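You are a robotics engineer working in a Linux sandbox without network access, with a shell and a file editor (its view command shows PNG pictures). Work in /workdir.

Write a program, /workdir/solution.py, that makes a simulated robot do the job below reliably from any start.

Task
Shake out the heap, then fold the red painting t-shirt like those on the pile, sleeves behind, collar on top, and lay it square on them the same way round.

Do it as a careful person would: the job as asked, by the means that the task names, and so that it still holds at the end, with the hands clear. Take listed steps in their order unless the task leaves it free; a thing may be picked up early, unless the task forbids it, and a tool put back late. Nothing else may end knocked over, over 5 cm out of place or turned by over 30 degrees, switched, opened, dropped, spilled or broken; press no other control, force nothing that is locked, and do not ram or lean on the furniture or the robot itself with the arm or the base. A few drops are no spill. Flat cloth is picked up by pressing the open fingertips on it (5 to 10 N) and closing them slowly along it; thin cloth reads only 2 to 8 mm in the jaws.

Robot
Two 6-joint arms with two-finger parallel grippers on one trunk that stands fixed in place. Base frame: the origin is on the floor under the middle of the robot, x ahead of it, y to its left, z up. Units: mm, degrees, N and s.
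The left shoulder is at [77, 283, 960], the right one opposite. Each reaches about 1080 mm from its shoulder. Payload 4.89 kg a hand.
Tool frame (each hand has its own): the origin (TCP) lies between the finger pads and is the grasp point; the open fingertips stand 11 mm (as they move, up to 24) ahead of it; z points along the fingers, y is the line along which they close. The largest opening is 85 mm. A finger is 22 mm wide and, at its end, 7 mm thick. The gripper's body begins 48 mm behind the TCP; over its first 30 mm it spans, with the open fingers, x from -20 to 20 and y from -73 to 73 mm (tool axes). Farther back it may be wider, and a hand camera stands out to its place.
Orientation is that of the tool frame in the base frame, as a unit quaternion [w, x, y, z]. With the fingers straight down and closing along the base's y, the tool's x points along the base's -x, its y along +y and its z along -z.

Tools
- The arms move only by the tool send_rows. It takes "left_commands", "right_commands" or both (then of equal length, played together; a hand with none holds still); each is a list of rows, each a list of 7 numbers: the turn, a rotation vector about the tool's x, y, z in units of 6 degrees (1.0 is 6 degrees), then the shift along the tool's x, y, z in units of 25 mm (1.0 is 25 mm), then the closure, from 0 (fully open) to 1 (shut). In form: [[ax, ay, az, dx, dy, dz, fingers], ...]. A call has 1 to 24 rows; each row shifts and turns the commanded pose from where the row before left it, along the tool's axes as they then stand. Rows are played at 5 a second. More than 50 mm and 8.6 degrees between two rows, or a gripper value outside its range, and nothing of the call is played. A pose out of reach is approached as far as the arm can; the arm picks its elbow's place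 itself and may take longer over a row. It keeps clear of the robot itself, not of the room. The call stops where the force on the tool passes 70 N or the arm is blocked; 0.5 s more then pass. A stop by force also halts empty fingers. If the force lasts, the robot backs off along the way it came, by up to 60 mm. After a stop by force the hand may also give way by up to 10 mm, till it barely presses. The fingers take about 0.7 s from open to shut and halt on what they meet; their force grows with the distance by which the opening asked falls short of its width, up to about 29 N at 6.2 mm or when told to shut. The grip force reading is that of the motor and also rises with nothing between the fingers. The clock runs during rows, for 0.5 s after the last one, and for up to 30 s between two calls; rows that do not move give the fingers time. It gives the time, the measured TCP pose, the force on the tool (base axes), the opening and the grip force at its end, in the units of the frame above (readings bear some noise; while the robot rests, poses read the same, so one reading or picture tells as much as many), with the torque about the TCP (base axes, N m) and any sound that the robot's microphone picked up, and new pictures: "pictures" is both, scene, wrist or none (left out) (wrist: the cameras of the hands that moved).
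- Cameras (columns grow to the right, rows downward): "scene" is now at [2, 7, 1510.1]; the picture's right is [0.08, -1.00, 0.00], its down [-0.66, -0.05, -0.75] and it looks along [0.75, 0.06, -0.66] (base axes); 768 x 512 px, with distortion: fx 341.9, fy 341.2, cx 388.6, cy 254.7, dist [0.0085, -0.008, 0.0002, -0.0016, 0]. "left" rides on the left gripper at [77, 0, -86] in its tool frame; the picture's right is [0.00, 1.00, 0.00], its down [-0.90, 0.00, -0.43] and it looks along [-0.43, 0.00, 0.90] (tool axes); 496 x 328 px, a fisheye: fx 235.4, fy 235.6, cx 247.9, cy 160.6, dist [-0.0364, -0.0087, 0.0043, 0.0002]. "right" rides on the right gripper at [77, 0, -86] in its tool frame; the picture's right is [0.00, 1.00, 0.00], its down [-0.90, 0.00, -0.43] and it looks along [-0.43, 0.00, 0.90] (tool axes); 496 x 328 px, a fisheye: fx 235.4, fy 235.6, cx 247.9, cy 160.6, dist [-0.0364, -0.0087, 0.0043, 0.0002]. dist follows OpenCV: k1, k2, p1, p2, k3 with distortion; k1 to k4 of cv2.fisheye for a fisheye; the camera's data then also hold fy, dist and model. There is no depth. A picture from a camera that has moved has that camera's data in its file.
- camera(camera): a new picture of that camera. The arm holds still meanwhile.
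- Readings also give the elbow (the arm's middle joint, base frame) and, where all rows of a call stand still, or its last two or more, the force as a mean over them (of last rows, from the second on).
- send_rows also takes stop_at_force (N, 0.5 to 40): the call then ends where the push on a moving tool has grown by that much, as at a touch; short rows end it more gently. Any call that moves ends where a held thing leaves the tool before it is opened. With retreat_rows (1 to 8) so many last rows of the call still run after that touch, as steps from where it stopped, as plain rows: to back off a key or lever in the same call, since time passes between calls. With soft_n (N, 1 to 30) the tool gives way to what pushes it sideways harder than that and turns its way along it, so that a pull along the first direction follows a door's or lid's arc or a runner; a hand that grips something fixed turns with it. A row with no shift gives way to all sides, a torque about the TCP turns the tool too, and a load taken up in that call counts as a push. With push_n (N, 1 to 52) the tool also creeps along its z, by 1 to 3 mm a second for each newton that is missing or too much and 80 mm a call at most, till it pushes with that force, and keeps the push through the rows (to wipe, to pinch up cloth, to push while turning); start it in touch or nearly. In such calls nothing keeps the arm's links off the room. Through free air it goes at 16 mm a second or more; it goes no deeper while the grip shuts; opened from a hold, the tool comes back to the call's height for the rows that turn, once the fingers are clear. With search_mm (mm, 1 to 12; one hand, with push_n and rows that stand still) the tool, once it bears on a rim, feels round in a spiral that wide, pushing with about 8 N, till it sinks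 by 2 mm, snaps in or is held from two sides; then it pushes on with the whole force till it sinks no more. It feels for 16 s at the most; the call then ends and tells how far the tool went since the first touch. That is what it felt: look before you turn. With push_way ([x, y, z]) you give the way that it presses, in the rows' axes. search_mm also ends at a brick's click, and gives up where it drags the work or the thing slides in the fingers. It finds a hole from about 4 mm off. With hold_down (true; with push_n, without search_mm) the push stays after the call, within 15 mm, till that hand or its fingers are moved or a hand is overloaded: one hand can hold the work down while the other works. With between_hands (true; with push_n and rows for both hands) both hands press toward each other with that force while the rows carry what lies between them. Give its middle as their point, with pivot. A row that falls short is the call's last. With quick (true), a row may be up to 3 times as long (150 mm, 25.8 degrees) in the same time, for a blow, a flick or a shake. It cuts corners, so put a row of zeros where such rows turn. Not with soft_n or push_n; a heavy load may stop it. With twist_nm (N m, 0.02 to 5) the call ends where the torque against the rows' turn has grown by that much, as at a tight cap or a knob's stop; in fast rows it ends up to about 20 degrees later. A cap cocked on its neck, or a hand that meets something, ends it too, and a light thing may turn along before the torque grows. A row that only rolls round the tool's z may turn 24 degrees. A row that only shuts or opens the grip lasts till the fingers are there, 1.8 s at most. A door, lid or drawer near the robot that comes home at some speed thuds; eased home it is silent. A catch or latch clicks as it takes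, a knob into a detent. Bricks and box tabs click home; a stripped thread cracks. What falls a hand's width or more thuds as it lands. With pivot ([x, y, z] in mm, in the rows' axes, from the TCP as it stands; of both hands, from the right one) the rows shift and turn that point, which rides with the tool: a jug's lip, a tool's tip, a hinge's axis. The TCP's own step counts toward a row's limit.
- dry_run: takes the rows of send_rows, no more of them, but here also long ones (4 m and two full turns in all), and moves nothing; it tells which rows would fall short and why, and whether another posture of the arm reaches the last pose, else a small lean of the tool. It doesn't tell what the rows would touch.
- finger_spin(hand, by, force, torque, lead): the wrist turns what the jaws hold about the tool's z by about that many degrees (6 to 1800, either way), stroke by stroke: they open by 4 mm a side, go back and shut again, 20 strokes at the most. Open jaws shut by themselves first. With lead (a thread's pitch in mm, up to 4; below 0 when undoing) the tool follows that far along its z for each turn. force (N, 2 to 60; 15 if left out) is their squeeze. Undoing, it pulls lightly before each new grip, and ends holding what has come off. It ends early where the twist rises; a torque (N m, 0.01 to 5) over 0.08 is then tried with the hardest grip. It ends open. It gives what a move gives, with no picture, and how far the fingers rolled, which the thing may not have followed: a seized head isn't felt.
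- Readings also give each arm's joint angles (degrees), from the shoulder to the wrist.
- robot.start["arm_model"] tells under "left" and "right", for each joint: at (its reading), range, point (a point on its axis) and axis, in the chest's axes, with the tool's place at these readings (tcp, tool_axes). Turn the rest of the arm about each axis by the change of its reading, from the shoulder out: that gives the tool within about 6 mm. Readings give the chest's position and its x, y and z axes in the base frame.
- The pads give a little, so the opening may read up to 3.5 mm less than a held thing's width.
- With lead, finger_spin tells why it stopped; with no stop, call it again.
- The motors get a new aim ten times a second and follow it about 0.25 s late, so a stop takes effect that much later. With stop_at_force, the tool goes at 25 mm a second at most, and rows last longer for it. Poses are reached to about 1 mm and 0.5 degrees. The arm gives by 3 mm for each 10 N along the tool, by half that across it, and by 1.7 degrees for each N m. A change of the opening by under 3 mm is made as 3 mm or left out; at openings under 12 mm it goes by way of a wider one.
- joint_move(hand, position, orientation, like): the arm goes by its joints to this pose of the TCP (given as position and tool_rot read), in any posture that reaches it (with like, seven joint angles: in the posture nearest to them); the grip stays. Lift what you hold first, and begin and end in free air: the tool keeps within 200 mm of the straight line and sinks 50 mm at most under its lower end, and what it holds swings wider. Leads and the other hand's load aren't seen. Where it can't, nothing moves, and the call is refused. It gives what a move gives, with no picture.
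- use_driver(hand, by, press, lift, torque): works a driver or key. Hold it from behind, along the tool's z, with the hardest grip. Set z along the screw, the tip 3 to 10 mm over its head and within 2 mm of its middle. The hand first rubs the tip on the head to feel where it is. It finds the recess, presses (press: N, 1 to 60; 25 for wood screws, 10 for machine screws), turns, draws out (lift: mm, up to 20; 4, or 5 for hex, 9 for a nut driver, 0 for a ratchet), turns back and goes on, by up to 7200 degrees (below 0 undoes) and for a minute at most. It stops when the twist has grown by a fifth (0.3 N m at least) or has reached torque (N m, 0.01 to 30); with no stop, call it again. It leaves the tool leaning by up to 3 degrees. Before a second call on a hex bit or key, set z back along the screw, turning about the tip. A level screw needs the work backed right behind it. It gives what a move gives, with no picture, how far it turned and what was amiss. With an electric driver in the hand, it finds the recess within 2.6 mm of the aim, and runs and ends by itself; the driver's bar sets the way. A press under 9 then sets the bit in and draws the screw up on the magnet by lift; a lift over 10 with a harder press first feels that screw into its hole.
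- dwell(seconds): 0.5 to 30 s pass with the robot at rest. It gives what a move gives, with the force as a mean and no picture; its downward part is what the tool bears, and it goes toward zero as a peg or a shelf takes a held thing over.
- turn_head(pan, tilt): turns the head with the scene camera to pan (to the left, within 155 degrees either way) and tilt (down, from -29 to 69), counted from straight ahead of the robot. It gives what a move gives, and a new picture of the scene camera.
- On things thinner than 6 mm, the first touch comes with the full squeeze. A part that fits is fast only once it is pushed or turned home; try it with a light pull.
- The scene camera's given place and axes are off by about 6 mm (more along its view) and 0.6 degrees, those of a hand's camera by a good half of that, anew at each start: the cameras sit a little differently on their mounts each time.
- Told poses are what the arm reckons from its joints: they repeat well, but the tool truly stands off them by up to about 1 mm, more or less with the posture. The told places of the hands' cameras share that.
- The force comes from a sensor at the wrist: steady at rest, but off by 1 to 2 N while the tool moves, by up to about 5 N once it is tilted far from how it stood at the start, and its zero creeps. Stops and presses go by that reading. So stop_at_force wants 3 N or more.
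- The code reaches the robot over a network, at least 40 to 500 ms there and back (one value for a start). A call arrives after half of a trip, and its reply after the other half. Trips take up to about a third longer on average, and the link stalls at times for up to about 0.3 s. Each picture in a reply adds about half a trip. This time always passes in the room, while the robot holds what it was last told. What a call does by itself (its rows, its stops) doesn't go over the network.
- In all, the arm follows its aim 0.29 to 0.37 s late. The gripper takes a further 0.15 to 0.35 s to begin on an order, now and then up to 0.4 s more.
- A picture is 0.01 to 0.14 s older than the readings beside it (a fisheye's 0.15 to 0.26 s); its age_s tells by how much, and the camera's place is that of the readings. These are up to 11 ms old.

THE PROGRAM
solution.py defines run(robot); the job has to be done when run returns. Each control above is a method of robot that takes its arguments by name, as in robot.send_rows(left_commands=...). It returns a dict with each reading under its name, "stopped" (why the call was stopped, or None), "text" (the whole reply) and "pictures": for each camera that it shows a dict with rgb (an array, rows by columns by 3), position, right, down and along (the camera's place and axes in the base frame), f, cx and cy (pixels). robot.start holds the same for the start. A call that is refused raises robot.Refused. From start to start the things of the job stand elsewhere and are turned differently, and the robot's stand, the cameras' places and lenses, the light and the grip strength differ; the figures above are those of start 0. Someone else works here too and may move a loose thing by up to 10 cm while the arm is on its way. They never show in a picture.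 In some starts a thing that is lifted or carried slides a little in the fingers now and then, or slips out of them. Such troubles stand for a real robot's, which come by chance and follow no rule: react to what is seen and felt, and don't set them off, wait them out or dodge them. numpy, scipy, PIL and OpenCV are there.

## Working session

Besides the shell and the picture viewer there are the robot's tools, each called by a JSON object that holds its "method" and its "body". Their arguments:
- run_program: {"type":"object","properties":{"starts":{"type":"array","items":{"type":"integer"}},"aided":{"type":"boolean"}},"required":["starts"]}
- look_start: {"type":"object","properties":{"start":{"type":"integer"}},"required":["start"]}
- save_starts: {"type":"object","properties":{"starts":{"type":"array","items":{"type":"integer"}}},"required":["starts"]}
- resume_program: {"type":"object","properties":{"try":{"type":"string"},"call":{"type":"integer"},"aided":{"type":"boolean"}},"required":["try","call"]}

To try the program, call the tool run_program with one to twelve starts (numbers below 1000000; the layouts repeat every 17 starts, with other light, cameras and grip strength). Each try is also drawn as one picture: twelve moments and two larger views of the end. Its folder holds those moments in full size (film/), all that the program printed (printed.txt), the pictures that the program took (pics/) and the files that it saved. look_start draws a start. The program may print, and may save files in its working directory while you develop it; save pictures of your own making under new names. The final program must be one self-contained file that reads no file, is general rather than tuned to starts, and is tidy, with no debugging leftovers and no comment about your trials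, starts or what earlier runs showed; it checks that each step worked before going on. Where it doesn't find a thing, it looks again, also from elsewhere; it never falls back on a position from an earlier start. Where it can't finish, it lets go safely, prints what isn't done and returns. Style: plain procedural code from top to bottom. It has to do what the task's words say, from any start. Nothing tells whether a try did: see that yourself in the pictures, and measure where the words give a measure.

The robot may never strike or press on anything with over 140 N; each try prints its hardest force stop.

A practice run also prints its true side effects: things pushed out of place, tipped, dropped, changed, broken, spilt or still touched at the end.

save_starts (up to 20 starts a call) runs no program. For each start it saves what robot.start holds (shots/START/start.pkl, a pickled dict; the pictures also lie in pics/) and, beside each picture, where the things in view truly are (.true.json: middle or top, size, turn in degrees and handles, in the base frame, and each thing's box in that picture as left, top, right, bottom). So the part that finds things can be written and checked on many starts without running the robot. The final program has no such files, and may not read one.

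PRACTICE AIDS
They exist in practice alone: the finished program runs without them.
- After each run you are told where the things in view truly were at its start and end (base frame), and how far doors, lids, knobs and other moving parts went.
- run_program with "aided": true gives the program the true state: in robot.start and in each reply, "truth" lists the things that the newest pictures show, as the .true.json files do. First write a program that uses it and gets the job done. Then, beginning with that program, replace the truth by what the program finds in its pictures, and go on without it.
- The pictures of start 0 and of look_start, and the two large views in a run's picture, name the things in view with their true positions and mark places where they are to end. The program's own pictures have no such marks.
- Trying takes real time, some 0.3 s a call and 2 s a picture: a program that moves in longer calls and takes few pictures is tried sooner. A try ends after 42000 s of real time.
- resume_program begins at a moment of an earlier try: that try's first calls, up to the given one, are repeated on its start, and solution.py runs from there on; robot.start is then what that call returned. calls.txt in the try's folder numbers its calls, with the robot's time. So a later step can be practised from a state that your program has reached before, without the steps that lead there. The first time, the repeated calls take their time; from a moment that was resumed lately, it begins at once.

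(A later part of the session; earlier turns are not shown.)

```bash
cd /workdir/dev; sed -n 1,400p c_steps.py
```

```text
# ---------------------------------------------------------------- handling cloth

def insist(good, fault):
    """A fault is a reason to begin again; in the last attempt it is only reported."""
    if not good: dev_log('insist', bool(good), fault)  #dev
    if not good and not S['last']:
        raise Trouble(fault)
    if not good:
        print('Not as it should be: %s.' % fault)


def lifted(hands, height=110.0):
    return dict(step=50, **{hand: (at(pose(hand)[0], max(pose(hand)[0][2], height)),) for hand in hands})


def raised(hands, height):
    return dict(step=45, **{hand: (pose(hand)[0] + UP * height,) for hand in hands})


def opened(hands, gap=36.0):
    return dict(rows=1, **{hand: (None, None, closure_for(gap)) for hand in hands})


def survey(middle, *before, level=4.0):
    """After these legs, look down on the cloth with both hands' cameras, one from each side."""
    views = {hand: looking(hand, middle + [0.0, 215.0 * SIDE[hand], 0.0], 395.0, tilt=0.0) for hand in HANDS}
    reply = move(*before, dict(step=110, **views), dict(rows=1), pictures='wrist')
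    pictures = [reply['pictures'][hand] for hand in HANDS]
    return find_cloth(pictures, level), pictures


def peer(point, height, *before):
    """After these legs, take a picture with the left hand's camera over this point."""
    views = dict(left=looking('left', point, height), right=parked(), step=110)
    return move(*before, views, dict(rows=1), pictures='wrist')['pictures']['left']


def look_for_shirt():
    """The shirt's outline; it is sought where it was last seen, then over the rest of the table."""
    for spot in (S['shirt'] + [40.0, 0.0, 0.0], at([250.0, 250.0], 0.0), at([250.0, 650.0], 0.0), at([500.0, 400.0], 0.0)):
        picture = peer(np.maximum(spot, [100.0, 150.0, 0.0]), 345.0)
        if largest(is_red(from_above(picture, 10.0))).sum() * CELL ** 2 > 3000.0:
            cloth = find_cloth([picture], 10.0)
            if length(S['shirt'] - spot) > 110.0:
                cloth = find_cloth([peer(np.maximum(S['shirt'], [100.0, 150.0, 0.0]), 345.0)], 10.0)
            return cloth
    raise Trouble('the red shirt is not on the table')


def pinch_pose(hand, point, closing, gap, level, inward):
    """The pose with both fingertips on the cloth, turned and leaning as little as the reach needs.
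    Close to the other hand, the fingers lean inward, so that the wrists stay apart."""
    poses = []
    for aside in (0.0, 15.0, -15.0, 30.0, -30.0, 45.0, -45.0, 60.0, -60.0, 90.0):
        yaw = handy_yaw(hand, point, closing + aside)
        toward = yaw if abs(wrap(yaw - (bearing(hand, point) if inward is None else inward))) < 90.0 else yaw + 180.0
        for angle in range(0 if inward is None else 9, 49, 3):
            rot = lean(toward, angle) * down(yaw)
            place = at(point, level + 11.0 * np.sin(np.radians(angle))) - rot.apply([0, 0, finger_length(gap)])
            if all(arm_balls(hand, place - rot.apply([0, 0, back]), rot) is not None for back in (-15.0, 110.0)):
                poses.append((0.6 * abs(aside) + angle, aside, place, rot))
                break
    if not poses:
        raise Trouble('the cloth is out of reach of the %s hand' % hand)
    dev_log('pose', hand, np.round(point[:2]), 'aside, lean', (lambda b: (b[1], round(b[0] - 0.6 * abs(b[1]))))(min(poses, key=lambda each: each[0])))  #dev
    return min(poses, key=lambda each: each[0])[1:]


def inward_headings(places):
    """For hands that work close together, the heading from each to the other."""
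    if len(places) < 2 or length(places['left'] - places['right']) > 230.0:
        return dict.fromkeys(places)
    return dict(left=heading(places['right'] - places['left']), right=heading(places['left'] - places['right']))


def press_and_shut(hands):
    """Press the open fingertips on the cloth and close them along it; they shut fully as they lift it."""
    still = np.zeros(3)
    send({hand: [(still, still, closure_for(15.0))] for hand in hands}, push_n=7.5)
    send({hand: [(still, pose(hand)[1].inv().apply(UP * rise), 1.0) for rise in PINCH_LIFT] for hand in hands})


def pinch(cloth, targets, gap=45.0, level=4.0, **others):
    """Pinch up the cloth at hand: (point, closing heading). Tells by how much each hand is turned aside."""
    inward = inward_headings({hand: point for hand, (point, _) in targets.items()})
    aside, cells = {}, points(cloth)
    for attempt, gap in enumerate((gap, gap + 12.0, gap + 22.0)):
        poses = {hand: pinch_pose(hand, *target, gap, level, inward[hand]) for hand, target in targets.items()}
        above = {hand: (place - rot.apply([0, 0, 110.0]), rot, closure_for(gap)) for hand, (_, place, rot) in poses.items()}
        again = [opened(targets, gap), lifted(targets, level + 66.0)] if attempt else []
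        reply = move(*again, dict(step=110, **above, **others), dict(rows=1), pictures='wrist')
        near, touch = {}, {}
        for hand, (aside[hand], place, rot) in poses.items():
            shift, covered = cloth_shift(reply['pictures'][hand], cloth, targets[hand][0], level + 2.0)
            insist(covered > 0.03, 'the cloth is no longer where it was seen')
            near[hand], touch[hand] = (place + shift - rot.apply([0, 0, 16.0]),), (place + shift,)
        move(dict(step=48, **near), dict(step=17, **touch))
        press_and_shut(targets)
        targets = {hand: (point + 7.0 * unit(cells[np.linalg.norm(cells - point, axis=1) < 70.0].mean(axis=0) - point), closing)
                   for hand, (point, closing) in targets.items() if not holds(hand)}
        if not targets:
            return aside
        dev_log('MISSED', list(targets))  #dev
    raise Trouble('the fingers did not catch the cloth')


def holds(hand):
    return 0.8 < S['now'][hand + '_finger_gap'] < 22.0


def check_hold(hands):
    for hand in hands:
        if not holds(hand):
            raise Trouble('the cloth slipped from the %s hand' % hand)


def fingertips(hand):
    point, rot = pose(hand)
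    return at(point + rot.apply([0, 0, finger_length(0.0)]), 0.0)


def let_go():
    """Bring what the hands hold down onto the table, open them and lift them."""
    high = [hand for hand in HANDS if holds(hand) and pose(hand)[0][2] > 140.0]
    if high:
        hands = HANDS if length(pose('left')[0] - pose('right')[0]) < 520.0 else high
        shift = [S['near'] + 170.0, 265.0, 0.0] - np.mean([pose(hand)[0] for hand in hands], axis=0)
        over = {hand: pose(hand)[0] + at(shift, 0.0) for hand in hands}
        move(dict(step=60, **{hand: (point,) for hand, point in over.items()}),
             dict(step=60, **{hand: (at(point, 140.0),) for hand, point in over.items()}))
    move(opened(HANDS, 50.0), lifted(HANDS, 200.0))


def side_by_side(middle, angle, span, yaws, tilt=0.0, **pace):
    """A leg that puts the hands on either side of this point, across this heading."""
    return dict(**pace, **{hand: (middle + way(angle + 90.0) * SIDE[hand] * span / 2, lean(angle, tilt) * down(yaws[hand]))
                           for hand in HANDS})


def carried_yaws(middle, angle, span):
    """The yaws with which the hands hold the cloth as they do now, when they stand across this heading."""
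    turn = wrap(angle + 90.0 - heading(pose('left')[0] - pose('right')[0]))
    yaws = {}
    for hand in HANDS:
        easy = easy_yaw(hand, middle + way(angle + 90.0) * SIDE[hand] * span / 2)
        yaws[hand] = easy + np.clip(wrap(yaw_of(hand) + turn - easy), -145.0, 145.0)
    return yaws


def laying_poses(ends, toward, yaws, level, tilt, stroke):
    """The poses in which to let go of edges that were drawn toward this heading: the fingers
    point back along the cloth, as far as the arms allow."""
    inward, poses = inward_headings(ends), {}
    for hand, end in ends.items():
        upright = down(yaws[hand]) if inward[hand] is None else lean(inward[hand], 10.0) * down(yaws[hand])
        last = at(end + way(toward) * stroke, level + 30.0)
        for angle in np.arange(tilt, -1.0, -5.0):
            rot = lean(toward + 180.0, angle) * upright
            back = last - rot.apply([0, 0, 85.0])
            if min(distance(each, last - rot.apply([0, 0, 266.0])) for each in HANDS) > 320.0 \
                    and arm_balls(hand, back, rot) is not None and kept_clear(hand, back, rot)[0] > back[0] - 10.0:
                break
        rot = lean(bearing(hand, end), lean_to_reach(hand, last - way(bearing(hand, end)) * 8.0, rot)) * rot
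        slant = np.degrees(split(rot)[0].magnitude())
        dev_log('lay', hand, np.round(end[:2]), 'fingers', rot.apply([0, 0, 1]).round(2))  #dev
        poses[hand] = (at(end, level + 0.4 * slant) - rot.apply([0, 0, finger_length(0.0)]), rot)
    return poses


def stroke_and_leave(poses, stroke):
    """Legs that let go of the edges, stroke them flat and withdraw the fingers."""
    return [opened(poses), dict(step=18, **{hand: (place + stroke,) for hand, (place, _) in poses.items()}),
            dict(step=45, **{hand: (place + stroke - rot.apply([0, 0, 85.0]),) for hand, (place, rot) in poses.items()})]


def turn_over(ends, toward, height, aside, level, tilt):
    """Carry the held edges over in an arc to their ends. Gives the legs that leave them there."""
    finals = laying_poses(ends, toward, {hand: yaw_of(hand) - 2.0 * aside[hand] for hand in ends}, level, tilt, STROKE)
    legs = []
    for t in np.arange(1, 10) / 9:
        s = 0.5 * t + 0.25 * (1 - np.cos(np.pi * t))
        legs.append(dict(step=100))
        for hand, (place, rot) in finals.items():
            start = pose(hand)[0] - UP * sum(PINCH_LIFT)
            turning = Slerp([0, 1], Rotation.concatenate([pose(hand)[1], rot]))
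            legs[-1][hand] = (start + (place - start) * s + UP * height * max(np.sin(np.pi * t), 0.0) ** 0.8, turning(s))
    move(*legs)
    check_hold(ends)
    return stroke_and_leave(finals, way(toward) * STROKE)


# ---------------------------------------------------------------- sliding the pile

def curve(start, end, toward, step):
    """Poses (point, heading) between two, moving always toward their heading plus this angle."""
    size = length(end[0] - start[0])
    knots = np.array([start[0], start[0] + way(start[1] + toward) * size / 3, end[0] - way(end[1] + toward) * size / 3, end[0]])
    poses = []
    for t in np.linspace(0.0, 1.0, int(size / step) + 2):
        point = np.array([(1 - t) ** 3, 3 * t * (1 - t) ** 2, 3 * t * t * (1 - t), t ** 3]) @ knots
        speed = np.array([(1 - t) ** 2, 2 * t * (1 - t), t * t]) @ np.diff(knots, axis=0)
        poses.append((point, start[1] + wrap(heading(speed) - toward - start[1])))
    return poses


def outline(middle, angle, along, across):
    return np.array([middle + way(angle) * along * i / 2 + way(angle + 90.0) * across * j / 2
                     for i, j in ((1, 1), (1, 0), (1, -1), (-1, -1), (-1, 0), (-1, 1))])


def pile_size():
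    """The length and width of the shirts on the pile; their rounded rims add to what the camera measures."""
    return np.array([S['pile']['length'] + 19.0, S['pile']['width'] + 10.0])


def pile_pose():
    return S['pile']['middle'], S['pile']['angle']


def shirt_pose(cloth, angle):
    """The middle and heading of the folded shirt, which points about this way."""
    middle, turned = rectangle(points(cloth))[:2]
    return middle, angle + (turned - angle + 45.0) % 90.0 - 45.0


def see_pile(picture):
    """Note where the pile is now. Once the red shirt hides it, it is followed by that shirt."""
    if S['load']:
        offset, turn = S['load']
        middle, angle = shirt_pose(find_cloth([picture], S['pile_top'] + 10.0), S['pile']['angle'] + turn)
        S['pile'].update(middle=middle - spin(angle).apply(offset), angle=angle - turn)
        return
    pile = find_pile(picture, S['pile_top'] - 10.0)
    for aside in ([0.0, 150.0, 0.0], [0.0, -150.0, 0.0], [0.0, 350.0, 0.0]):
        pile = pile or find_pile(peer(S['pile']['middle'] + aside, 400.0), S['pile_top'] - 10.0)
    if pile is None:
        raise Trouble('lost sight of the pile')
    S['pile'].update(middle=pile['middle'], angle=S['pile']['angle'] + (pile['angle'] - S['pile']['angle'] + 45.0) % 90.0 - 45.0)


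def push_pile(poses, toward):
    """Slide the pile through these poses with the open left fingers and look at it. Gives that picture."""
    half = (S['pile']['width'] if toward % 180.0 else S['pile']['length']) / 2 + 14.0
    start = poses[0][0] - way(poses[0][1] + toward) * half
    turn = 0.0 if abs(wrap(poses[0][1] + toward - easy_yaw('left', start))) < 155.0 else 180.0

    def behind(middle, angle, back, z, step):
        rot = lean(angle + toward, 8.0) * down(angle + toward + turn)
        tips = at(middle - way(angle + toward) * (half + back), z + 4.5)
        return dict(left=(tips - rot.apply([0, 0, finger_length(85.0)]), rot, 0.0), step=step)

    move(behind(*poses[0], 35.0, 150.0, 110), behind(*poses[0], 35.0, 25.0, 45), behind(*poses[0], 30.0, 0.0, 15))
    move(behind(*poses[0], 0.0, 0.0, 15), *[behind(*each, 0.0, 0.0, 48) for each in poses[1:]])
    S['pile'].update(middle=poses[-1][0], angle=poses[-1][1])
    picture = peer(poses[-1][0], 420.0, behind(*poses[-1], 25.0, 10.0, 28), behind(*poses[-1], 35.0, 150.0, 60))
    see_pile(picture)
    return picture


def way_to_packet(start, fold, angle):
    """The poses through which the pile slides sideways to just before the fold; None if there is no room."""
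    size = pile_size() + 10.0
    ways = []
    for gap in range(40, 161, 10):
        goal = fold - way(angle) * (gap + size[0] / 2)
        poses = curve(start, (goal, angle), -90.0, 40.0)
        corners = np.concatenate([outline(*each, *size) for each in poses]) - fold
        beside = corners[abs(corners @ way(angle + 90.0)) < 140.0]
        bend = np.max(abs(np.diff([each[1] for each in poses]))) / 40.0
        hands = [distance(hand, goal - way(angle) * 125.0 + way(angle + 90.0) * 100.0 * SIDE[hand]) for hand in HANDS]
        if np.max(beside @ way(angle)) < -15.0 and bend < 0.27 and (gap == 40 or goal[0] > 65.0 and min(hands) > 310.0):
            ways.append((gap + 300.0 * bend, poses))
    return min(ways, key=lambda each: each[0])[1] if ways else None


def fetch_pile(fold, angle):
    """Slide the pile to just before the folded shirt, where both hands reach it."""
    dev_mark('fetch')  #dev
    left_at = S['pile']['middle']
    see_pile(peer(left_at, 400.0))
    if S['home'] is None or length(S['pile']['middle'] - left_at) > 40.0:
        S['home'] = pile_pose()
    S['away'] = True
    for _ in range(4):
        now = pile_pose()
        dev_log('fetch: along', round((now[0] - fold) @ way(angle)), 'across', round((now[0] - fold) @ way(angle + 90.0)), 'turn', round(now[1] - angle))  #dev
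        if abs((now[0] - fold) @ way(angle + 90.0)) < 45.0:
            return
        for shift in (0, -30, 30, -60, 60, -90, 90, -120, 120, -150, -180):
            start = now[0] + way(now[1]) * shift, now[1]
            poses = way_to_packet(start, fold, angle)
            if poses:
                break
        else:
            raise Trouble('there is no room to slide the pile')
        dev_log('fetch: shift', shift, 'goal', poses[-1])  #dev
        toward = -90.0 if shift == 0 else 0.0 if shift > 0 else 180.0
        if shift:
            poses = curve(now, (start[0] + way(now[1] + toward) * 15.0, now[1]), toward, 40.0)
        push_pile(poses, toward)
    raise Trouble('the pile did not slide')


def return_pile():
    """Slide the pile back to where it was. Gives the last picture of it, if it had to be moved."""
    dev_mark('return')  #dev
    home, picture = S['home'], None
    for tolerance in (24.0, 24.0, 24.0, 30.0, 36.0, 42.0):
        now = pile_pose()
        off, turn = home[0] - now[0], wrap(home[1] - now[1])
        dev_log('return: off', off.round(), 'turn', round(turn))  #dev
        if length(off) < tolerance:
            S['away'] = False
            return picture
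        along, across = off @ way(now[1] + turn / 2), off @ way(now[1] + turn / 2 + 90.0)
        toward = 90.0 * np.sign(across) if abs(across) > min(abs(along), 100.0) else 90.0 - 90.0 * np.sign(along)
        far, aside = (abs(across), -along * np.sign(across)) if toward % 180.0 else (abs(along), across * np.sign(along))
        turn = np.clip(turn, -far / 6.0, far / 6.0)
        aside = np.clip(aside, -far * far / 2000.0, far * far / 2000.0)
        ahead = now[1] + turn / 2 + toward
        goal = now[0] + way(ahead) * far + way(ahead + 90.0) * aside, now[1] + turn
        picture = push_pile(curve(now, goal, toward, 40.0), toward)
    raise Trouble('the pile did not slide back')


# ---------------------------------------------------------------- finding the work

def near_line():
    """The nearest line across the table on which both hands can work in comfort."""
    for x in np.arange(35.0, 300.0, 5.0):
        line = [np.array([x, y, 0.0]) for y in range(40, 481, 40)]
        if all(distance(hand, point) > 300.0 for hand in HANDS for point in line) and \
                S['turn'].inv().apply(line[0])[0] + S['origin'][0] > 295.0:
            break
    return x


def find_work():
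    """Find the table with the heap on it, and raise the hands over it."""
    set_frame(0.0, [0.0, 0.0, 0.0], 1e4)
    picture = call('camera', camera='scene')['pictures']['scene']
    table = find_table(picture)
    for pan, tilt in ((0, 50), (-30, 45), (30, 45), (-60, 40), (60, 40)):
        if table is None:
            picture = call('turn_head', pan=pan, tilt=tilt)['pictures']['scene']
            table = find_table(picture)
    if table is None:
        raise Trouble('found no table with a red shirt on it')
    set_frame(*table)
    S.update(heap=points(find_cloth([picture], 50.0)), near=near_line())
    move(dict(step=70, **{hand: (at(pose(hand)[0] - [30.0, 0.0, 0.0], 270.0),) for hand in HANDS}))


def study_pile():
    """Find the pile, feel how high the table and the pile are, and note its size and where its collar is."""
    for y in (650.0, 950.0, 350.0):
        pile = find_pile(peer(np.array([220.0, y, 0.0]), 400.0), 36.0)
        if pile:
            break
    else:
        raise Trouble('found no pile of folded shirts')
    spots = [pile['middle'] + aside for aside in ([60.0, -235.0, 0.0], [-50.0, -235.0, 0.0], [235.0, 0.0, 0.0])]
    bare = max(spots, key=lambda spot: min(np.min(np.linalg.norm(S['heap'] - spot, axis=1)), 60.0))
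    felt = feel_height(bare, 0.0) - 2.0
    dev_log('table felt', round(felt + S['origin'][2], 1), bare.round())  #dev
    insist(felt < 15.0, 'something lay where the table was felt')
    set_frame(S['heading'], S['origin'] + UP * felt, S['wall'])
    S['pile_top'] = feel_height(pile['middle'], 40.0) + 2.0
    dev_log('pile felt', round(S['pile_top'], 1))  #dev
    for height in (400.0, 360.0, 440.0):
        closer = find_pile(peer(pile['middle'], height, lifted(['left'], 150.0)), S['pile_top'] - 10.0)
        pile = closer or pile
        if closer and closer['clear']:
            break
    S['pile'] = pile


def choose_place():
    """Where the neck of the flat shirt is to lie, and the heading of its hem: on the table,
    beside the pile, and neither too far from the arms nor too near them."""
    necks = np.array([[x, y, 0.0] for x in range(10, 281, 10) for y in range(220, 351, 10)])
    pile, places = S['pile'], []
    for angle in range(-28, 13, 4):
        def spot(along, across):
            return necks + way(angle) * along + way(angle + 90.0) * across

        def reach(along, across):
            return np.array([np.linalg.norm((spot(along, across * SIDE[hand]) - S['base'][hand])[:, :2], axis=1) for hand in HANDS])

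        hem = reach(440.0, 155.0).max(axis=0)
        far = np.maximum(hem, reach(488.0, 85.0).max(axis=0))
        near = reach(-35.0, 100.0).min(axis=0)
        lead = (pile['middle'] - spot(70.0, 0.0)) @ way(0.75 * angle + 0.25 * pile['angle'])
        excesses = [(far - 880.0, 0.5), (far - 1020.0, 3), (far - 1090.0, 20), (hem - 1025.0, 20),
                    (430.0 - near, 0.5), (325.0 - near, 20),
                    (265.0 - reach(-80.0, 155.0).min(axis=0), 20), (lead - 10.0, 1), (-50.0 - lead, 0.5),
                    (42.0 - spot(48.0, -155.0)[:, 0], 10), (42.0 - spot(48.0, 155.0)[:, 0], 10), (80.0 - spot(70.0, 0.0)[:, 0], 10),
                    (spot(500.0, 85.0)[:, 0] + 100.0 - S['wall'], 3), (25.0 - spot(456.0, -175.0)[:, 1], 10),
                    (20.0 - spot(100.0, -235.0)[:, 1], 5)]
        excesses += [(45.0 - off_pile(spot(*tip)), 5) for tip in ((40.0, 220.0), (134.0, 260.0), (217.0, 207.0), (456.0, 175.0))]
```

```bash
cd /workdir/dev; sed -n 400,770p c_steps.py; cat z_dev.py v.py mk.sh
```

```text
        excesses += [(45.0 - off_pile(spot(*tip)), 5) for tip in ((40.0, 220.0), (134.0, 260.0), (217.0, 207.0), (456.0, 175.0))]
        cost = sum(np.maximum(excess, 0.0) * weight for excess, weight in excesses)
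        cost += 2.0 * abs(angle) + 1.5 * abs(angle - pile['angle'])
        places.append((cost.min(), necks[np.argmin(cost)], float(angle)))
    dev_log('place', min(places, key=lambda place: place[0]))  #dev
    return min(places, key=lambda place: place[0])[1:]


# ---------------------------------------------------------------- shaking out and spreading

def some_tip(cloth):
    """A tip by which the left hand can lift the shirt however it lies: at the collar, if that is known."""
    cells = points(morph(on_table(cloth), cv2.MORPH_ERODE, 14.0))
    reach = np.linalg.norm((cells - S['base']['left'])[:, :2], axis=1)
    cells = cells[(reach > 320.0) & (reach < 980.0) & (abs(off_pile(cells) - 5.0) > 38.0)]
    if not len(cells):
        raise Trouble('no part of the shirt can be taken')
    outward = cells - S['shirt']
    point = cells[np.argmax(np.linalg.norm(outward, axis=1) if S['collar'] is None else outward @ way(S['collar']))]
    return point + unit(point - S['shirt']) * 12.0, heading(point - S['shirt'])


def take_tip(cloth, tip, angle):
    point = tip - way(angle) * 22.0
    level = S['pile_top'] + 6.0 if off_pile(point) < 0.0 else 5.0
    pinch(cloth, dict(left=(point, angle + 90.0)), gap=60.0, level=level, right=parked())
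    S.update(untouched=False, collar=None, load=None)


def take_tips(cloth, tips):
    tips = [dev_check(hand, *tip, None) for hand, tip in zip(HANDS, tips)]  #dev
    pinch(cloth, {hand: (tip - way(angle) * 24.0, angle + 90.0) for hand, (tip, angle) in zip(HANDS, tips)}, gap=50.0, level=5.0)


def shake_out(cloth, tip):
    """Lift the shirt by this tip, shake it and lay it down as a rope. Gives its outline and its two ends."""
    dev_mark('heap')  #dev
    take_tip(cloth, *tip)
    spot = np.array([S['near'] + 130.0, 260.0, 0.0])
    ends = [np.array([x, y, 0.0]) for x in range(60, 300, 10) for y in range(55, 96, 10)]
    end = min(ends, key=lambda end: end[0] + 2.0 * end[1] + 999.0 * (min(distance(hand, end) for hand in HANDS) < 320.0))
    start = np.array([412.0, end[1] + np.sqrt(600.0 ** 2 - (412.0 - end[0]) ** 2), 0.0])
    ahead = unit(end - start)
    rot = down(bearing('left', spot) + np.clip(wrap(yaw_of('left') - bearing('left', spot)), -60.0, 60.0))
    held = pose('left')[0]
    clear = at(held, 500.0) if off_pile(held) < 0.0 else at(held * 0.6 + spot * 0.4, 250.0)
    shakes = [dict(left=(at(spot, z),), step=149) for z in (465.0, 605.0, 465.0, 605.0, 465.0, 585.0)]
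    move(dict(left=(clear,), step=70), dict(left=(at(spot, 585.0), rot), step=90))
    move(*shakes)
    move(dict(left=(at(start, 585.0), lean(0.0, 25.0) * rot), step=65))
    check_hold(['left'])
    dev_mark('rope')  #dev
    move(*[dict(left=(at(start + ahead * far, z), lean(0.0, tilt) * rot), step=step)
           for far, z, tilt, step in ((20.0, 535.0, 25.0, 55), (280.0, 330.0, 10.0, 70), (480.0, 130.0, 0.0, 75), (600.0, 38.0, 0.0, 55))])
    check_hold(['left'])
    away = dict(left=(at(start * 0.6 + end * 0.4, 260.0),), step=120)
    cloth = survey((start + end) / 2, opened(['left']), lifted(['left']), away)[0]
    return cloth, [corner(on_table(cloth), heading(ahead * sign)) for sign in (-1.0, 1.0)]


def swing_and_lay(middle):
    """Lift the cloth by both hands, swing it out and lay it down beyond the hands. Then look at it."""
    span = min(length(pose('left')[0] - pose('right')[0]) - 10.0, 385.0)
    yaws = carried_yaws(middle, 0.0, span)

    def both(ahead, z, tilt, **pace):
        return side_by_side(middle + [ahead, 0.0, z], 0.0, span, yaws, tilt, **pace)

    top, fast, out = 423.0, dict(step=149, turn=25), 285.0
    while out > 200.0 and any(distance(hand, both(out, top, 0.0)[hand][0]) > 980.0 for hand in HANDS):
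        out -= 5.0
    move(raised(HANDS, 18.0), both(out, top, 30.0, step=70))
    check_hold(HANDS)
    move(both(out - 285.0, top, 0.0, rows=2, **fast), dict(rows=1), both(out, top + 10.0, 30.0, rows=2, **fast), dict(rows=2),
         both(out - 50.0, 297.0, 25.0, **fast), both(out * 0.55, 175.0, 16.0, **fast), both(out * 0.25, 80.0, 8.0, **fast),
         both(0.0, 34.0, 0.0, step=35))
    check_hold(HANDS)
    return survey(middle + [200.0, 0.0, 0.0], opened(HANDS), lifted(HANDS))


def draw_nearer(cloth, hem, hand):
    """Draw the shirt by its side toward this arm, so that the hand reaches its corner of the hem. Then look at it."""
    tip, outward = hem[HANDS.index(hand)], heading(hem[0] - hem[1]) - 90.0
    dev_log('nearer', hand, tip.round(), round(distance(hand, tip)))  #dev
    pinch(cloth, {hand: (tip - way(outward) * 150.0 - way(outward + 90.0) * SIDE[hand] * 20.0, outward + 90.0)})
    pull = unit(way(outward) + way(bearing(hand, tip))) * (distance(hand, tip) - OPT['reach'] + 65.0)
    move(dict(step=25, **{hand: (pose(hand)[0] - pull - UP * 10.0,)}))
    return survey(S['shirt'], opened([hand]), lifted([hand]))


def spread_out(cloth, tips):
    """Swing the shirt out by two tips, and take new hold till its hem lies open at the far side."""
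    middle = np.array([S['near'], 265.0, 0.0])
    middle[0] -= np.clip(distance('right', middle + [300.0, -210.0, 0.0]) - 950.0, 0.0, 20.0)
    for attempt in range(5):
        take_tips(cloth, tips)
        dev_mark('diag' if attempt == 0 and D['tag'] == 'rope' else 'sleeves')  #dev
        cloth, pictures = swing_and_lay(middle)
        hem = hem_corners(cloth)
        for i, hand in enumerate(HANDS):
            if hem and distance(hand, hem[i]) > OPT['reach']:
                cloth, pictures = draw_nearer(cloth, hem, hand)
                hem = hem_corners(cloth)
        if hem:
            return cloth, pictures, hem
        side = sleeve_side(cloth)
        tips = [corner(on_table(cloth), side * angle) for angle in (25.0, -105.0)][::side]
    raise Trouble('the hem did not come to lie open')


def lay_flat(cloth, hem):
    """Lift the shirt by both corners of its hem, shake it and lay it down smooth, collar first."""
    neck, angle = choose_place()
    across = unit(hem[0] - hem[1])
    outward = heading(across) - 90.0
    pinch(cloth, {hand: (point - across * SIDE[hand] * 20.0 - way(outward) * 13.0, outward) for hand, point in zip(HANDS, hem)})
    dev_mark('flat')  #dev
    span = length(pose('left')[0] - pose('right')[0])
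    yaws = carried_yaws(neck + way(angle) * 200.0, angle, span)

    def both(along, z, tilt, step):
        return side_by_side(at(neck + way(angle) * along, z), angle, span, yaws, tilt, step=step)

    shakes = [both(-80.0, z, 0.0, 149) for z in (430.0, 550.0, 430.0, 530.0)]
    move(raised(HANDS, 18.0), both(170.0, 330.0, 20.0, 70), both(-80.0, 530.0, 0.0, 70), *shakes, dict(rows=2))
    check_hold(HANDS)
    move(both(-55.0, 465.0, 0.0, 70), both(70.0, 398.0, 15.0, 72), both(208.0, 314.0, 25.0, 82), both(355.0, 177.0, 12.0, 70),
         both(422.0, 75.0, 0.0, 62), both(440.0, 34.0, 0.0, 25))
    check_hold(HANDS)
    cloth, pictures = survey(neck + way(angle) * 230.0, opened(HANDS), lifted(HANDS))
    return cloth, pictures, measure(cloth, angle, 0.52)


def lies_flat(shape):
    """Whether this is the outline of a smooth t-shirt with its collar at the near end."""
    _, _, size, slices = shape
    dev_shape('flat', *shape)  #dev
    body, shoulders = abs(slices[slices[:, 0] > 255.0, 1:]), abs(slices[5:9, 1:])
    return abs(size - BACK) < 28.0 and np.all(abs(body - HEM / 2 - 2.0) < 24.0) and np.all(shoulders > HEM / 2 - 25.0) \
        and slices[0, 1] - slices[0, 2] < 0.75 * HEM


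def open_out():
    """Shake the shirt out and spread it face down with its hem at the far side. Gives its outline and shape."""
    dev_mark('heap')  #dev
    cloth = look_for_shirt()
    tip = loose_end(cloth)
    if not S['untouched'] or distance('left', tip[0]) > 1040.0:
        tip = some_tip(cloth)
    for _ in range(2):
        for _ in range(4):
            cloth, tips = shake_out(cloth, tip)
            tip = tips[0]
            dev_log('rope', round(length(tips[0][0] - tips[1][0])))  #dev
            if length(tips[0][0] - tips[1][0]) > 0.93 * BACK:
                break
        for _ in range(3):
            cloth, pictures, hem = spread_out(cloth, tips)
            dev_log('spots', paint_spots(pictures, cloth))  #dev
            if paint_spots(pictures, cloth) >= 3:
                break
            cloth, pictures, shape = lay_flat(cloth, hem)
            dev_log('spots', paint_spots(pictures, cloth), 'area', cloth.sum() * CELL ** 2)  #dev
            if paint_spots(pictures, cloth) >= 3:
                break
            if lies_flat(shape):
                return cloth, shape
            dev_log('NOT FLAT')  #dev
            tips = [corner(on_table(cloth), shape[1] + 110.0 * SIDE[hand]) for hand in HANDS]
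        else:
            raise Trouble('the shirt did not come to lie smooth')
        # The front lies up. Shaken out by its other sleeve, the shirt lands the other way up.
        tip = corner(on_table(cloth), 115.0)
    raise Trouble('the shirt did not come to lie face down')


# ---------------------------------------------------------------- folding and stacking

def fold_side(cloth, shape, side, part):
    """Fold the sleeve or the hem of one side of the shirt onto its back."""
    neck, angle, size, slices = shape
    ahead, outward = way(angle), way(angle + 90.0 * side)
    fold = pile_size()[1] / 2 + OPT['fold']
    if part == 'sleeve':
        cells, along = points(cloth) - neck, OPT['sleeve_d']
        edge = np.max(cells[abs(cells @ ahead - along) < 8.0] @ outward)
        span = np.max(side * slices[abs(slices[:, 0] - along) < 8.0, 1:])
        start = neck + ahead * along + outward * (edge - OPT['sleeve_in'])
        end = neck + ahead * (along - 12.0) + outward * (2 * fold + 14.0 + OPT['sleeve_in'] - span)
    else:
        tip = corner(cloth & beyond(neck + ahead * size * 0.7, angle), angle + 55.0 * side)[0]
        start = tip - outward * 13.0 - ahead * 22.0
        end = neck + ahead * (size - 22.0) + outward * (2 * fold + 10.0 - np.median(slices[-12:, 1] - slices[-12:, 2]) / 2)
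    inside = max(18.0 - start[1], 0.0) / abs(outward[1])
    start, end = start - outward * inside, end + outward * inside

    def strain(hand):
        reaches = np.array([distance(hand, start), distance(hand, end - outward * 170.0)])
        return np.sum(np.maximum(reaches - 870.0, 0.0) + 10.0 * np.maximum(310.0 - reaches, 0.0) + 0.1 * abs(reaches - 600.0))

    dev_mark(part + 'RL'[side > 0])  #dev
    hand = min(HANDS, key=strain)
    aloft = np.array([pose('left')[0][0] - 40.0, max(start[1] + 280.0, end[1] + 380.0), 300.0])
    other = dict(right=parked()) if hand == 'left' else dict(left=(aloft,))
    aside = pinch(cloth, {hand: (start, angle + 90.0)}, **other)
    legs = turn_over({hand: end}, angle - 90.0 * side, 22.0 + 0.2 * length(end - start), aside, 17.0, 35.0)
    return survey(neck + ahead * size / 2, *legs, level=8.0)[0]


def fold_sides(cloth, shape):
    """Fold both sides with their sleeves onto the back, so that a strip as wide as the pile is left."""
    S['collar'] = shape[1] + 180.0
    for side in (-1, 1):
        for part in ('sleeve', 'hem'):
            cloth = fold_side(cloth, shape, side, part)
    shape = measure(cloth, shape[1])
    dev_shape('strip', *shape)  #dev
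    _, _, size, slices = shape
    width = np.median(slices[:24, 1] - slices[:24, 2])
    bulge = np.max(abs(slices[:, 1:]), axis=1) - width / 2
    insist(size > BACK - 40.0 and abs(width - pile_size()[1]) < 27.0 and np.max(bulge[:24]) < 18.0 and np.max(bulge) < 30.0,
           'the sides are not folded in evenly')
    return cloth, shape


def near_corners(cloth, shape, inset):
    """For each hand, a point just inside the corner of the cloth's near end."""
    origin, angle, _, slices = shape
    ahead, left = way(angle), way(angle + 90.0)
    cells, corners = points(cloth) - origin, {}
    for hand, edge in zip(HANDS, np.median(slices[1:6, 1:], axis=0)):
        across = SIDE[hand] * np.clip(abs(edge) - 22.0, 76.0, 98.0)
        corners[hand] = origin + left * across + ahead * (np.percentile(cells[abs(cells @ left - across) < 12.0] @ ahead, 1.0) + inset)
    return corners


def check_packet(cloth, angle, slack=0.0):
    """Check that the folded shirt has the pile's size and that nothing sticks out. Gives its shape."""
    shape = measure(cloth, angle)
    dev_shape('packet', *shape)  #dev
    _, _, size, slices = shape
    sides = abs(np.median(slices[:, 1:], axis=0))
    insist(np.all(abs([size, sides.sum()] - pile_size()) < 26.0 + slack), 'the folded shirt is not the size of those on the pile')
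    dev_log('out', (abs(slices[:, 1:]).max(axis=0) - sides).round(), 'fill', round(cloth.sum() * CELL ** 2 / size / sides.sum(), 2))  #dev
    insist(np.all(abs(slices[:, 1:]) < sides + 15.0 + slack / 2) and cloth.sum() * CELL ** 2 > 0.86 * size * sides.sum(),
           'the folded shirt is not square, or something sticks out of it')
    return shape


def fold_in_half(cloth, shape):
    """Carry the shoulders over the hem, so that the shirt gets the pile's length with its collar on top."""
    dev_mark('half')  #dev
    origin, angle = shape[:2]
    ahead, left = way(angle), way(angle + 90.0)
    grips = near_corners(cloth, shape, 18.0)
    aside = pinch(cloth, {hand: (point, angle) for hand, point in grips.items()}, gap=52.0, level=8.0)
    S['collar'] = angle
    far = 2 * pile_size()[0] + OPT['longer']
    ends = {hand: fingertips(hand) + ahead * (far - 2 * (point - origin) @ ahead) + left * SIDE[hand] * 4.0 for hand, point in grips.items()}
    back = 0.0
    while any(distance(hand, end + ahead * (STROKE - back)) > 1055.0 for hand, end in ends.items()):
        back += 10.0
    if back:
        dev_log('back', back)  #dev
        move(dict(step=30, **{hand: (pose(hand)[0] - ahead * (back + 10.0),) for hand in HANDS}))
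    legs = turn_over({hand: end - ahead * back for hand, end in ends.items()}, angle, OPT['arch'], aside, 28.0, 20.0)
    cloth = find_cloth([peer(origin + ahead * (far * 0.75 - back), 380.0, *legs)], 16.0)
    return cloth, check_packet(cloth, angle, slack=8.0)


def lift_onto_pile(cloth, shape):
    """Lift the folded shirt by both corners of its fold and lay it, collar first, on the pile before it."""
    dev_mark('draw')  #dev
    fold, angle, size, _ = shape
    pinch(cloth, {hand: (point, angle) for hand, point in near_corners(cloth, shape, 20.0).items()}, gap=55.0, level=12.0)
    middle, last = pile_pose()
    packet = fold + way(angle) * (size / 2 - OPT['draw_short'])
    ends = {hand: middle + spin(last - angle).apply(fingertips(hand) - packet + way(angle + 90.0) * SIDE[hand] * 6.0) for hand in HANDS}
    yaws = {hand: yaw_of(hand) + last - angle for hand in HANDS}
    finals = laying_poses(ends, last + 180.0, yaws, S['pile_top'] + 14.0, 0.0, OPT['draw_stroke'])
    start, end = at(pose('left')[0] + pose('right')[0], 0.0) / 2, at(finals['left'][0] + finals['right'][0], 0.0) / 2
    path, far = curve((start, angle), (end, last), 180.0, 5.0), length(end - start)
    legs = []
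    for togo, height in [(far - 8.0, 0.0)] + OPT['draw_path']:
        t = max(1.0 - togo / far, 0.03)
        point, course = path[int(t * (len(path) - 1))]
        legs.append(dict(step=70 if legs else 45))
        for hand, (place, rot) in finals.items():
            turning = Slerp([0, 1], Rotation.concatenate([pose(hand)[1], rot]))
            aside = spin(course - angle).apply(pose(hand)[0] - start) * (1 - t) + spin(course - last).apply(place - end) * t
            legs[-1][hand] = (at(point + aside, place[2] + height), turning(t))
    move(*legs[:4])
    check_hold(HANDS)
    move(*legs[4:], dict(step=20, **finals))
    check_hold(HANDS)
    dev_mark('laid')  #dev
    return peer(middle, 430.0, *stroke_and_leave(finals, way(last + 180.0) * OPT['draw_stroke']))


def check_stack(picture):
    """Check that the folded shirt lies square on the pile, and note how it lies."""
    cloth = find_cloth([picture], S['pile_top'] + 10.0)
    dev_final(cloth, pile_pose(), picture)  #dev
    middle, angle = shirt_pose(cloth, S['pile']['angle'])
    offset, turn = spin(-angle).apply(middle - S['pile']['middle']), angle - S['pile']['angle']
    check_packet(cloth, angle)
    insist(np.max(abs(offset)) + abs(turn) < 20.0 and pile_showing(picture, cloth) < 1200.0, 'the shirt does not lie square on the pile')
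    S['load'] = offset, turn


def clear_up():
    """Let go. If the pile is not in its place, take the shirt off it and slide it back."""
    dev_mark('clear')  #dev
    let_go()
    if not S['away']:
        return
    cloth = look_for_shirt()
    if np.min(off_pile(points(cloth))) < 15.0:
        take_tip(cloth, *some_tip(cloth))
        spot = at([min(S['pile']['middle'][0] + 330.0, S['wall'] - 200.0), 270.0], 0.0)
        rot = lean(0.0, 25.0) * down(yaw_of('left'))
        move(dict(left=(at(pose('left')[0], 480.0), rot), step=70), dict(left=(at(spot - [50.0, 0.0, 0.0], 480.0),), step=70))
        move(dict(left=(at(spot, 90.0),), step=70), opened(['left'], 60.0), dict(left=(at(spot, 220.0),)))
        S['shirt'] = spot
    see_pile(peer(S['pile']['middle'], 400.0))
    return_pile()


def do_job():
    if S['pile'] is None:
        study_pile()
    cloth, shape = open_out()
    cloth, shape = fold_sides(cloth, shape)
    dev_force('strip')  #dev
    cloth, shape = fold_in_half(cloth, shape)
    dev_force('packet')  #dev
    fetch_pile(*shape[:2])
    check_stack(lift_onto_pile(cloth, shape))
    dev_force('laid')  #dev
    picture = return_pile()
    S['collar'] = S['pile']['angle']
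    if picture:
        check_stack(picture)
    dev_force('home')  #dev


def run(robot):
    S.update(robot=robot, now=dict(robot.start), untouched=True, pile=None, collar=None, home=None, away=False, load=None,
             closure={hand: max(closure_for(robot.start[hand + '_finger_gap']), 0.0) for hand in HANDS})
    try:
        find_work()
    except (Trouble, robot.Refused) as trouble:
        print('Nothing is done: %s.' % trouble)
        return
    for attempt in range(ATTEMPTS):
        S['last'] = attempt == ATTEMPTS - 1
        dev_attempt(attempt)  #dev
        try:
            if attempt:
                clear_up()
            do_job()
            print('The red t-shirt lies folded on the pile.')
            return
        except (Trouble, robot.Refused) as trouble:
            print('Attempt %d stopped: %s.' % (attempt + 1, trouble))
            dev_log('TROUBLE', D['tag'], trouble)  #dev
    print('Not done: the red t-shirt does not lie neatly folded on the pile.')
    try:
        clear_up()
    except (Trouble, robot.Refused) as trouble:
        print('Could not clear up: %s.' % trouble)

# ---- development hooks
import os,time,pickle,traceback
D={'n':0,'tag':'start'}
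FULL=[(235,100),(225,215),(190,215),(130,165),(60,92),(12,25)]
NEAR=[(240,90),(230,180),(195,182),(130,148),(60,86),(12,24)]
OPT=dict(fold=7.0,longer=7.0,arch=102.0,draw_short=14.0,reach=1040.,draw_stroke=30.0,draw_path=NEAR,sleeve_d=128.,sleeve_in=19.,force=None,deadline=8000,lenient=False)
class Stop(Exception): pass
def dev_log(*a):
    print(*a,file=D['log'],flush=True)
def dev_truth(name='red painting'):
    t=S['now'].get('truth') or []
    return [o for o in t if o['name'].startswith(name)]
def dev_reply(control,arguments,r):
    D['n']+=1; now=S['now']
    extra=[l for l in r['text'].split('\n') if l and not l.startswith(('left_','right_','chest','head pan','time_s','left joints','right joints'))]
    rows=len(arguments.get('left_commands') or arguments.get('right_commands') or [])
    dev_log(f"#{D['n']} {D['tag']} {control[:4]}{rows}{'P' if 'push_n' in arguments else ''} real {time.time()-D['t0']:.0f} sim {now['time_s']}",*[f"{h[0]}:{np.round(pose(h)[0]).astype(int).tolist()} g{now[h+'_finger_gap']} f{now[h+'_grasp_force']} F{np.round(now[h+'_force']).astype(int).tolist()}" for h in HANDS],'STOP '+str(r['stopped']) if r['stopped'] else '',' | '.join(extra)[:200])
    if r.get('pictures'):
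        for o in dev_truth():
            dev_log('   T',[np.round(in_frame(k)).astype(int).tolist() for k in o['own_corners']],'neck',np.round(in_frame(o['neck'])).astype(int).tolist(),'open',o['lies_open'],'top',o['top_z']-738)
        if D['tag'] in('fetch','draw','laid','return','fin','clear'):
            for o in dev_truth('folded'): dev_log('   P',in_frame(o['centre']).round(),round(o['yaw']+90+np.degrees(S['turn'].as_rotvec()[2])))
        if not D.get('fake'): pickle.dump(dict(r,frame=(-np.degrees(S['turn'].as_rotvec()[2]),S['origin'],S['wall'])),open(f"k{D['n']:03d}_{D['tag']}.pkl",'wb'))
def dev_mark(tag):
    if D.get('attempt') and (time.time()-D['t0']>OPT['deadline'] or D.get('forced') and tag=='sleeveR'): raise Stop()
    D['tag']=tag
def dev_guard(hand,p,q,need):
    if length(p-q)>1 or need>45: dev_log('   guard',hand,p.round(),(q-p).round(),'lean',need)
def dev_cloth(pictures,level,cloth): D['cloth']=cloth
def dev_check(name,tip,angle,idx):
    o=dev_truth()
    if o and not D.get('fake'):
        K=[in_frame(k) for k in o[0]['own_corners']]; d=[length((k-tip)[:2]) for k in K]
        dev_log('check',name,tip.round(),round(angle),'dist',np.round(d))
    return tip,angle
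def dev_shape(name,origin,angle,size,slices):
    dev_log('shape',name,origin.round()[:2],round(angle,1),'len',round(size),'\n     L',slices[::2,1].round().astype(int).tolist(),'\n     R',slices[::2,2].round().astype(int).tolist())
def dev_force(where):
    if OPT['force']==where:
        OPT['force']=None; D['forced']=True; raise Trouble('forced at '+where)
def dev_attempt(n):
    D['attempt']=n
    if OPT['lenient']: S['last']=True
def dev_final(cloth,pile,picture):
    D['tag']='fin'
    m,a,l,w=rectangle(points(cloth)); d=m-pile[0]
    s='final off %.0f %.0f turn %.0f size %.0f x %.0f fill %.2f green %d'%(d@way(pile[1]),d@way(pile[1]+90),wrap(a-pile[1]),l,w,cloth.sum()*CELL**2/l/w,pile_showing(picture,cloth))
    dev_log(s); print(s)
    call('camera',camera='scene')
real_run=run
def run(robot):
    D['log']=open('log.txt','w'); D['t0']=time.time(); D['start']=int(os.getcwd().split('start')[-1])
    OPT.update(VARIANTS.get(D['start'],{})); dev_log(OPT)
    try: real_run(robot)
    except Stop: print('dev deadline in',D['tag'])
    except Exception:
        dev_log(traceback.format_exc()); print(D['tag'],traceback.format_exc().strip().split('\n')[-1][:200])
VARIANTS={
166:dict(),
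183:dict(reach=985.),
200:dict(reach=985.),
136:dict(force='strip'),
139:dict(force='strip'),
142:dict(force='packet'),
146:dict(force='packet'),
137:dict(force='laid'),
147:dict(force='laid'),
150:dict(force='laid'),
141:dict(force='home'),
152:dict(force='home')}
for _v in VARIANTS.values(): _v['deadline']=12000
#!/bin/bash
cd /workdir/dev; cat "$@" > /workdir/solution.py; python3 -m py_compile /workdir/solution.py; date
```

```bash
cd /workdir/runs; for s in 141 146 137; do echo "=== $s"; grep -nE "TROUBLE|STOP|MISSED|NOT FLAT|insist|^rope|^hem|^spots|^place|^back|^fetch|^return|^final" 021_start$s/log.txt | cut -c1-190; done
```

```text
=== 141
9:#5 start send13 real 25 sim 9.7 l:[278, 523, 24] g20.4 f0.1 F[0, 0, 0] r:[228, -229, 270] g85.2 f0.0 F[0, 0, 0] STOP stopped in row 13 (left hand): the force on the tool changed by as much
12:#7 start send13 real 40 sim 15.4 l:[217, 759, 67] g20.4 f0.1 F[0, 0, 0] r:[228, -229, 272] g85.2 f0.1 F[0, 0, 0] STOP stopped in row 13 (left hand): the force on the tool changed by as mu
32:rope 504
48:hem [402. 328.   0.] [287. 107.   0.] 249 0.68
64:hem [426. 422.   0.] [418.  75.   0.] 347 1.02
65:spots 0
66:place (np.float64(81.95547265073064), array([160., 270.,   0.]), -4.0)
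81:spots 0 area 170928.0
155:fetch: along -183 across 513 turn 23
156:fetch: shift 0 goal (array([246.70538617, 251.87464354,   0.        ]), 1.4534876189486567)
165:fetch: along -177 across 0 turn -4
185:final off 1 5 turn 0 size 242 x 215 fill 0.96 green 0
194:return: off [-19. 512.   0.] turn 27
203:return: off [6. 1. 0.] turn -3
204:final off 1 5 turn 0 size 243 x 215 fill 0.96 green 0
213:TROUBLE fin forced at home
230:rope 371
244:rope 531
260:hem [200. 488.   0.] [249. 144.   0.] 348 0.74
270:#119 diag send1P real 9634 sim 317.3 l:[69, 482, 26] g13.7 f0.6 F[-5, 0, 22] r:[237, 158, 29] g12.7 f2.0 F[0, 0, 4] STOP stopped in row 1 (left hand): the force on the tool passed its li
271:TROUBLE diag a move was stopped: stopped in row 1 (left hand): the force on the tool passed its limit at 70 N (the readings are from after the stop); the commanded pose is now the measur
288:rope 565
304:hem [342. 390.   0.] [415. 155.   0.] 246 0.75
320:hem [387. 473.   0.] [438. 128.   0.] 348 1.02
321:spots 5
327:#147 heap send1P real 11368 sim 394.1 l:[62, 482, 26] g13.9 f0.2 F[-1, -1, 7] r:[227, -229, 271] g85.2 f0.1 F[0, 0, 0] STOP stopped in row 1 (left hand): the force on the tool passed its
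328:TROUBLE heap a move was stopped: stopped in row 1 (left hand): the force on the tool passed its limit at 70 N (the readings are from after the stop); the commanded pose is now the measur
345:rope 535
=== 146
9:#5 start send14 real 27 sim 9.7 l:[252, 422, 24] g20.5 f0.0 F[0, 0, 0] r:[38, -331, 270] g85.3 f0.1 F[0, 0, 0] STOP stopped in row 14 (left hand): the force on the tool changed by as much 
12:#7 start send13 real 43 sim 15.1 l:[192, 658, 67] g20.5 f0.0 F[0, 0, 0] r:[38, -331, 272] g85.3 f0.0 F[0, 0, 0] STOP stopped in row 13 (left hand): the force on the tool changed by as muc
32:rope 496
48:hem [373. 349.   0.] [296. 112.   0.] 249 0.71
64:hem [383. 457.   0.] [418. 115.   0.] 343 0.99
65:spots 0
66:place (np.float64(140.27967244210154), array([ 20., 270.,   0.]), -8.0)
81:spots 0 area 170928.0
150:TROUBLE half forced at packet
167:rope 524
183:hem [314. 358.   0.] [214. 146.   0.] 234 0.7
199:hem [316. 444.   0.] [50. 52.  0.] 473 0.71
215:hem [353. 435.   0.] [312.  72.   0.] 365 0.72
231:hem [158. 433.   0.] [194.  98.   0.] 338 0.74
247:hem [186. 448.   0.] [209. 210.   0.] 239 0.8
248:TROUBLE sleeves the hem did not come to lie open
265:rope 504
281:hem [155. 451.   0.] [63. 47.  0.] 414 0.49
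297:hem [150. 336.   0.] [208.  88.   0.] 254 0.74
=== 137
9:#5 start send13 real 28 sim 9.9 l:[290, 506, 24] g19.7 f0.0 F[0, 0, 1] r:[192, -381, 271] g85.3 f0.0 F[0, 0, 0] STOP stopped in row 13 (left hand): the force on the tool changed by as much
12:#7 start send14 real 46 sim 15.8 l:[229, 740, 67] g19.7 f0.1 F[0, 0, 1] r:[191, -381, 273] g85.3 f0.0 F[0, 0, 1] STOP stopped in row 14 (left hand): the force on the tool changed by as mu
32:rope 519
48:hem [408. 350.   0.] [314. 118.   0.] 250 0.72
64:hem [426. 411.   0.] [416.  88.   0.] 323 1.0
65:spots 0
66:place (np.float64(131.88813174086988), array([150., 270.,   0.]), -8.0)
81:spots 0 area 175260.0
155:fetch: along -185 across 532 turn 12
156:fetch: shift 0 goal (array([240.63904261, 214.66741912,   0.        ]), -0.3841838407883529)
165:fetch: along -176 across 6 turn -4
185:final off 2 3 turn 1 size 251 x 226 fill 0.95 green 0
194:TROUBLE fin forced at laid
220:return: off [ -4. 527.   0.] turn 16
229:return: off [5. 2. 0.] turn -3
246:rope 515
262:hem [292. 371.   0.] [302. 165.   0.] 207 0.66
278:hem [323. 489.   0.] [94. 65.  0.] 481 0.67
294:hem [226. 421.   0.] [112.  94.   0.] 346 0.6
310:hem [201. 506.   0.] [83. 50.  0.] 471 0.39
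326:hem [218. 376.   0.] [116.  81.   0.] 312 0.58
327:TROUBLE sleeves the hem did not come to lie open
344:rope 554
```

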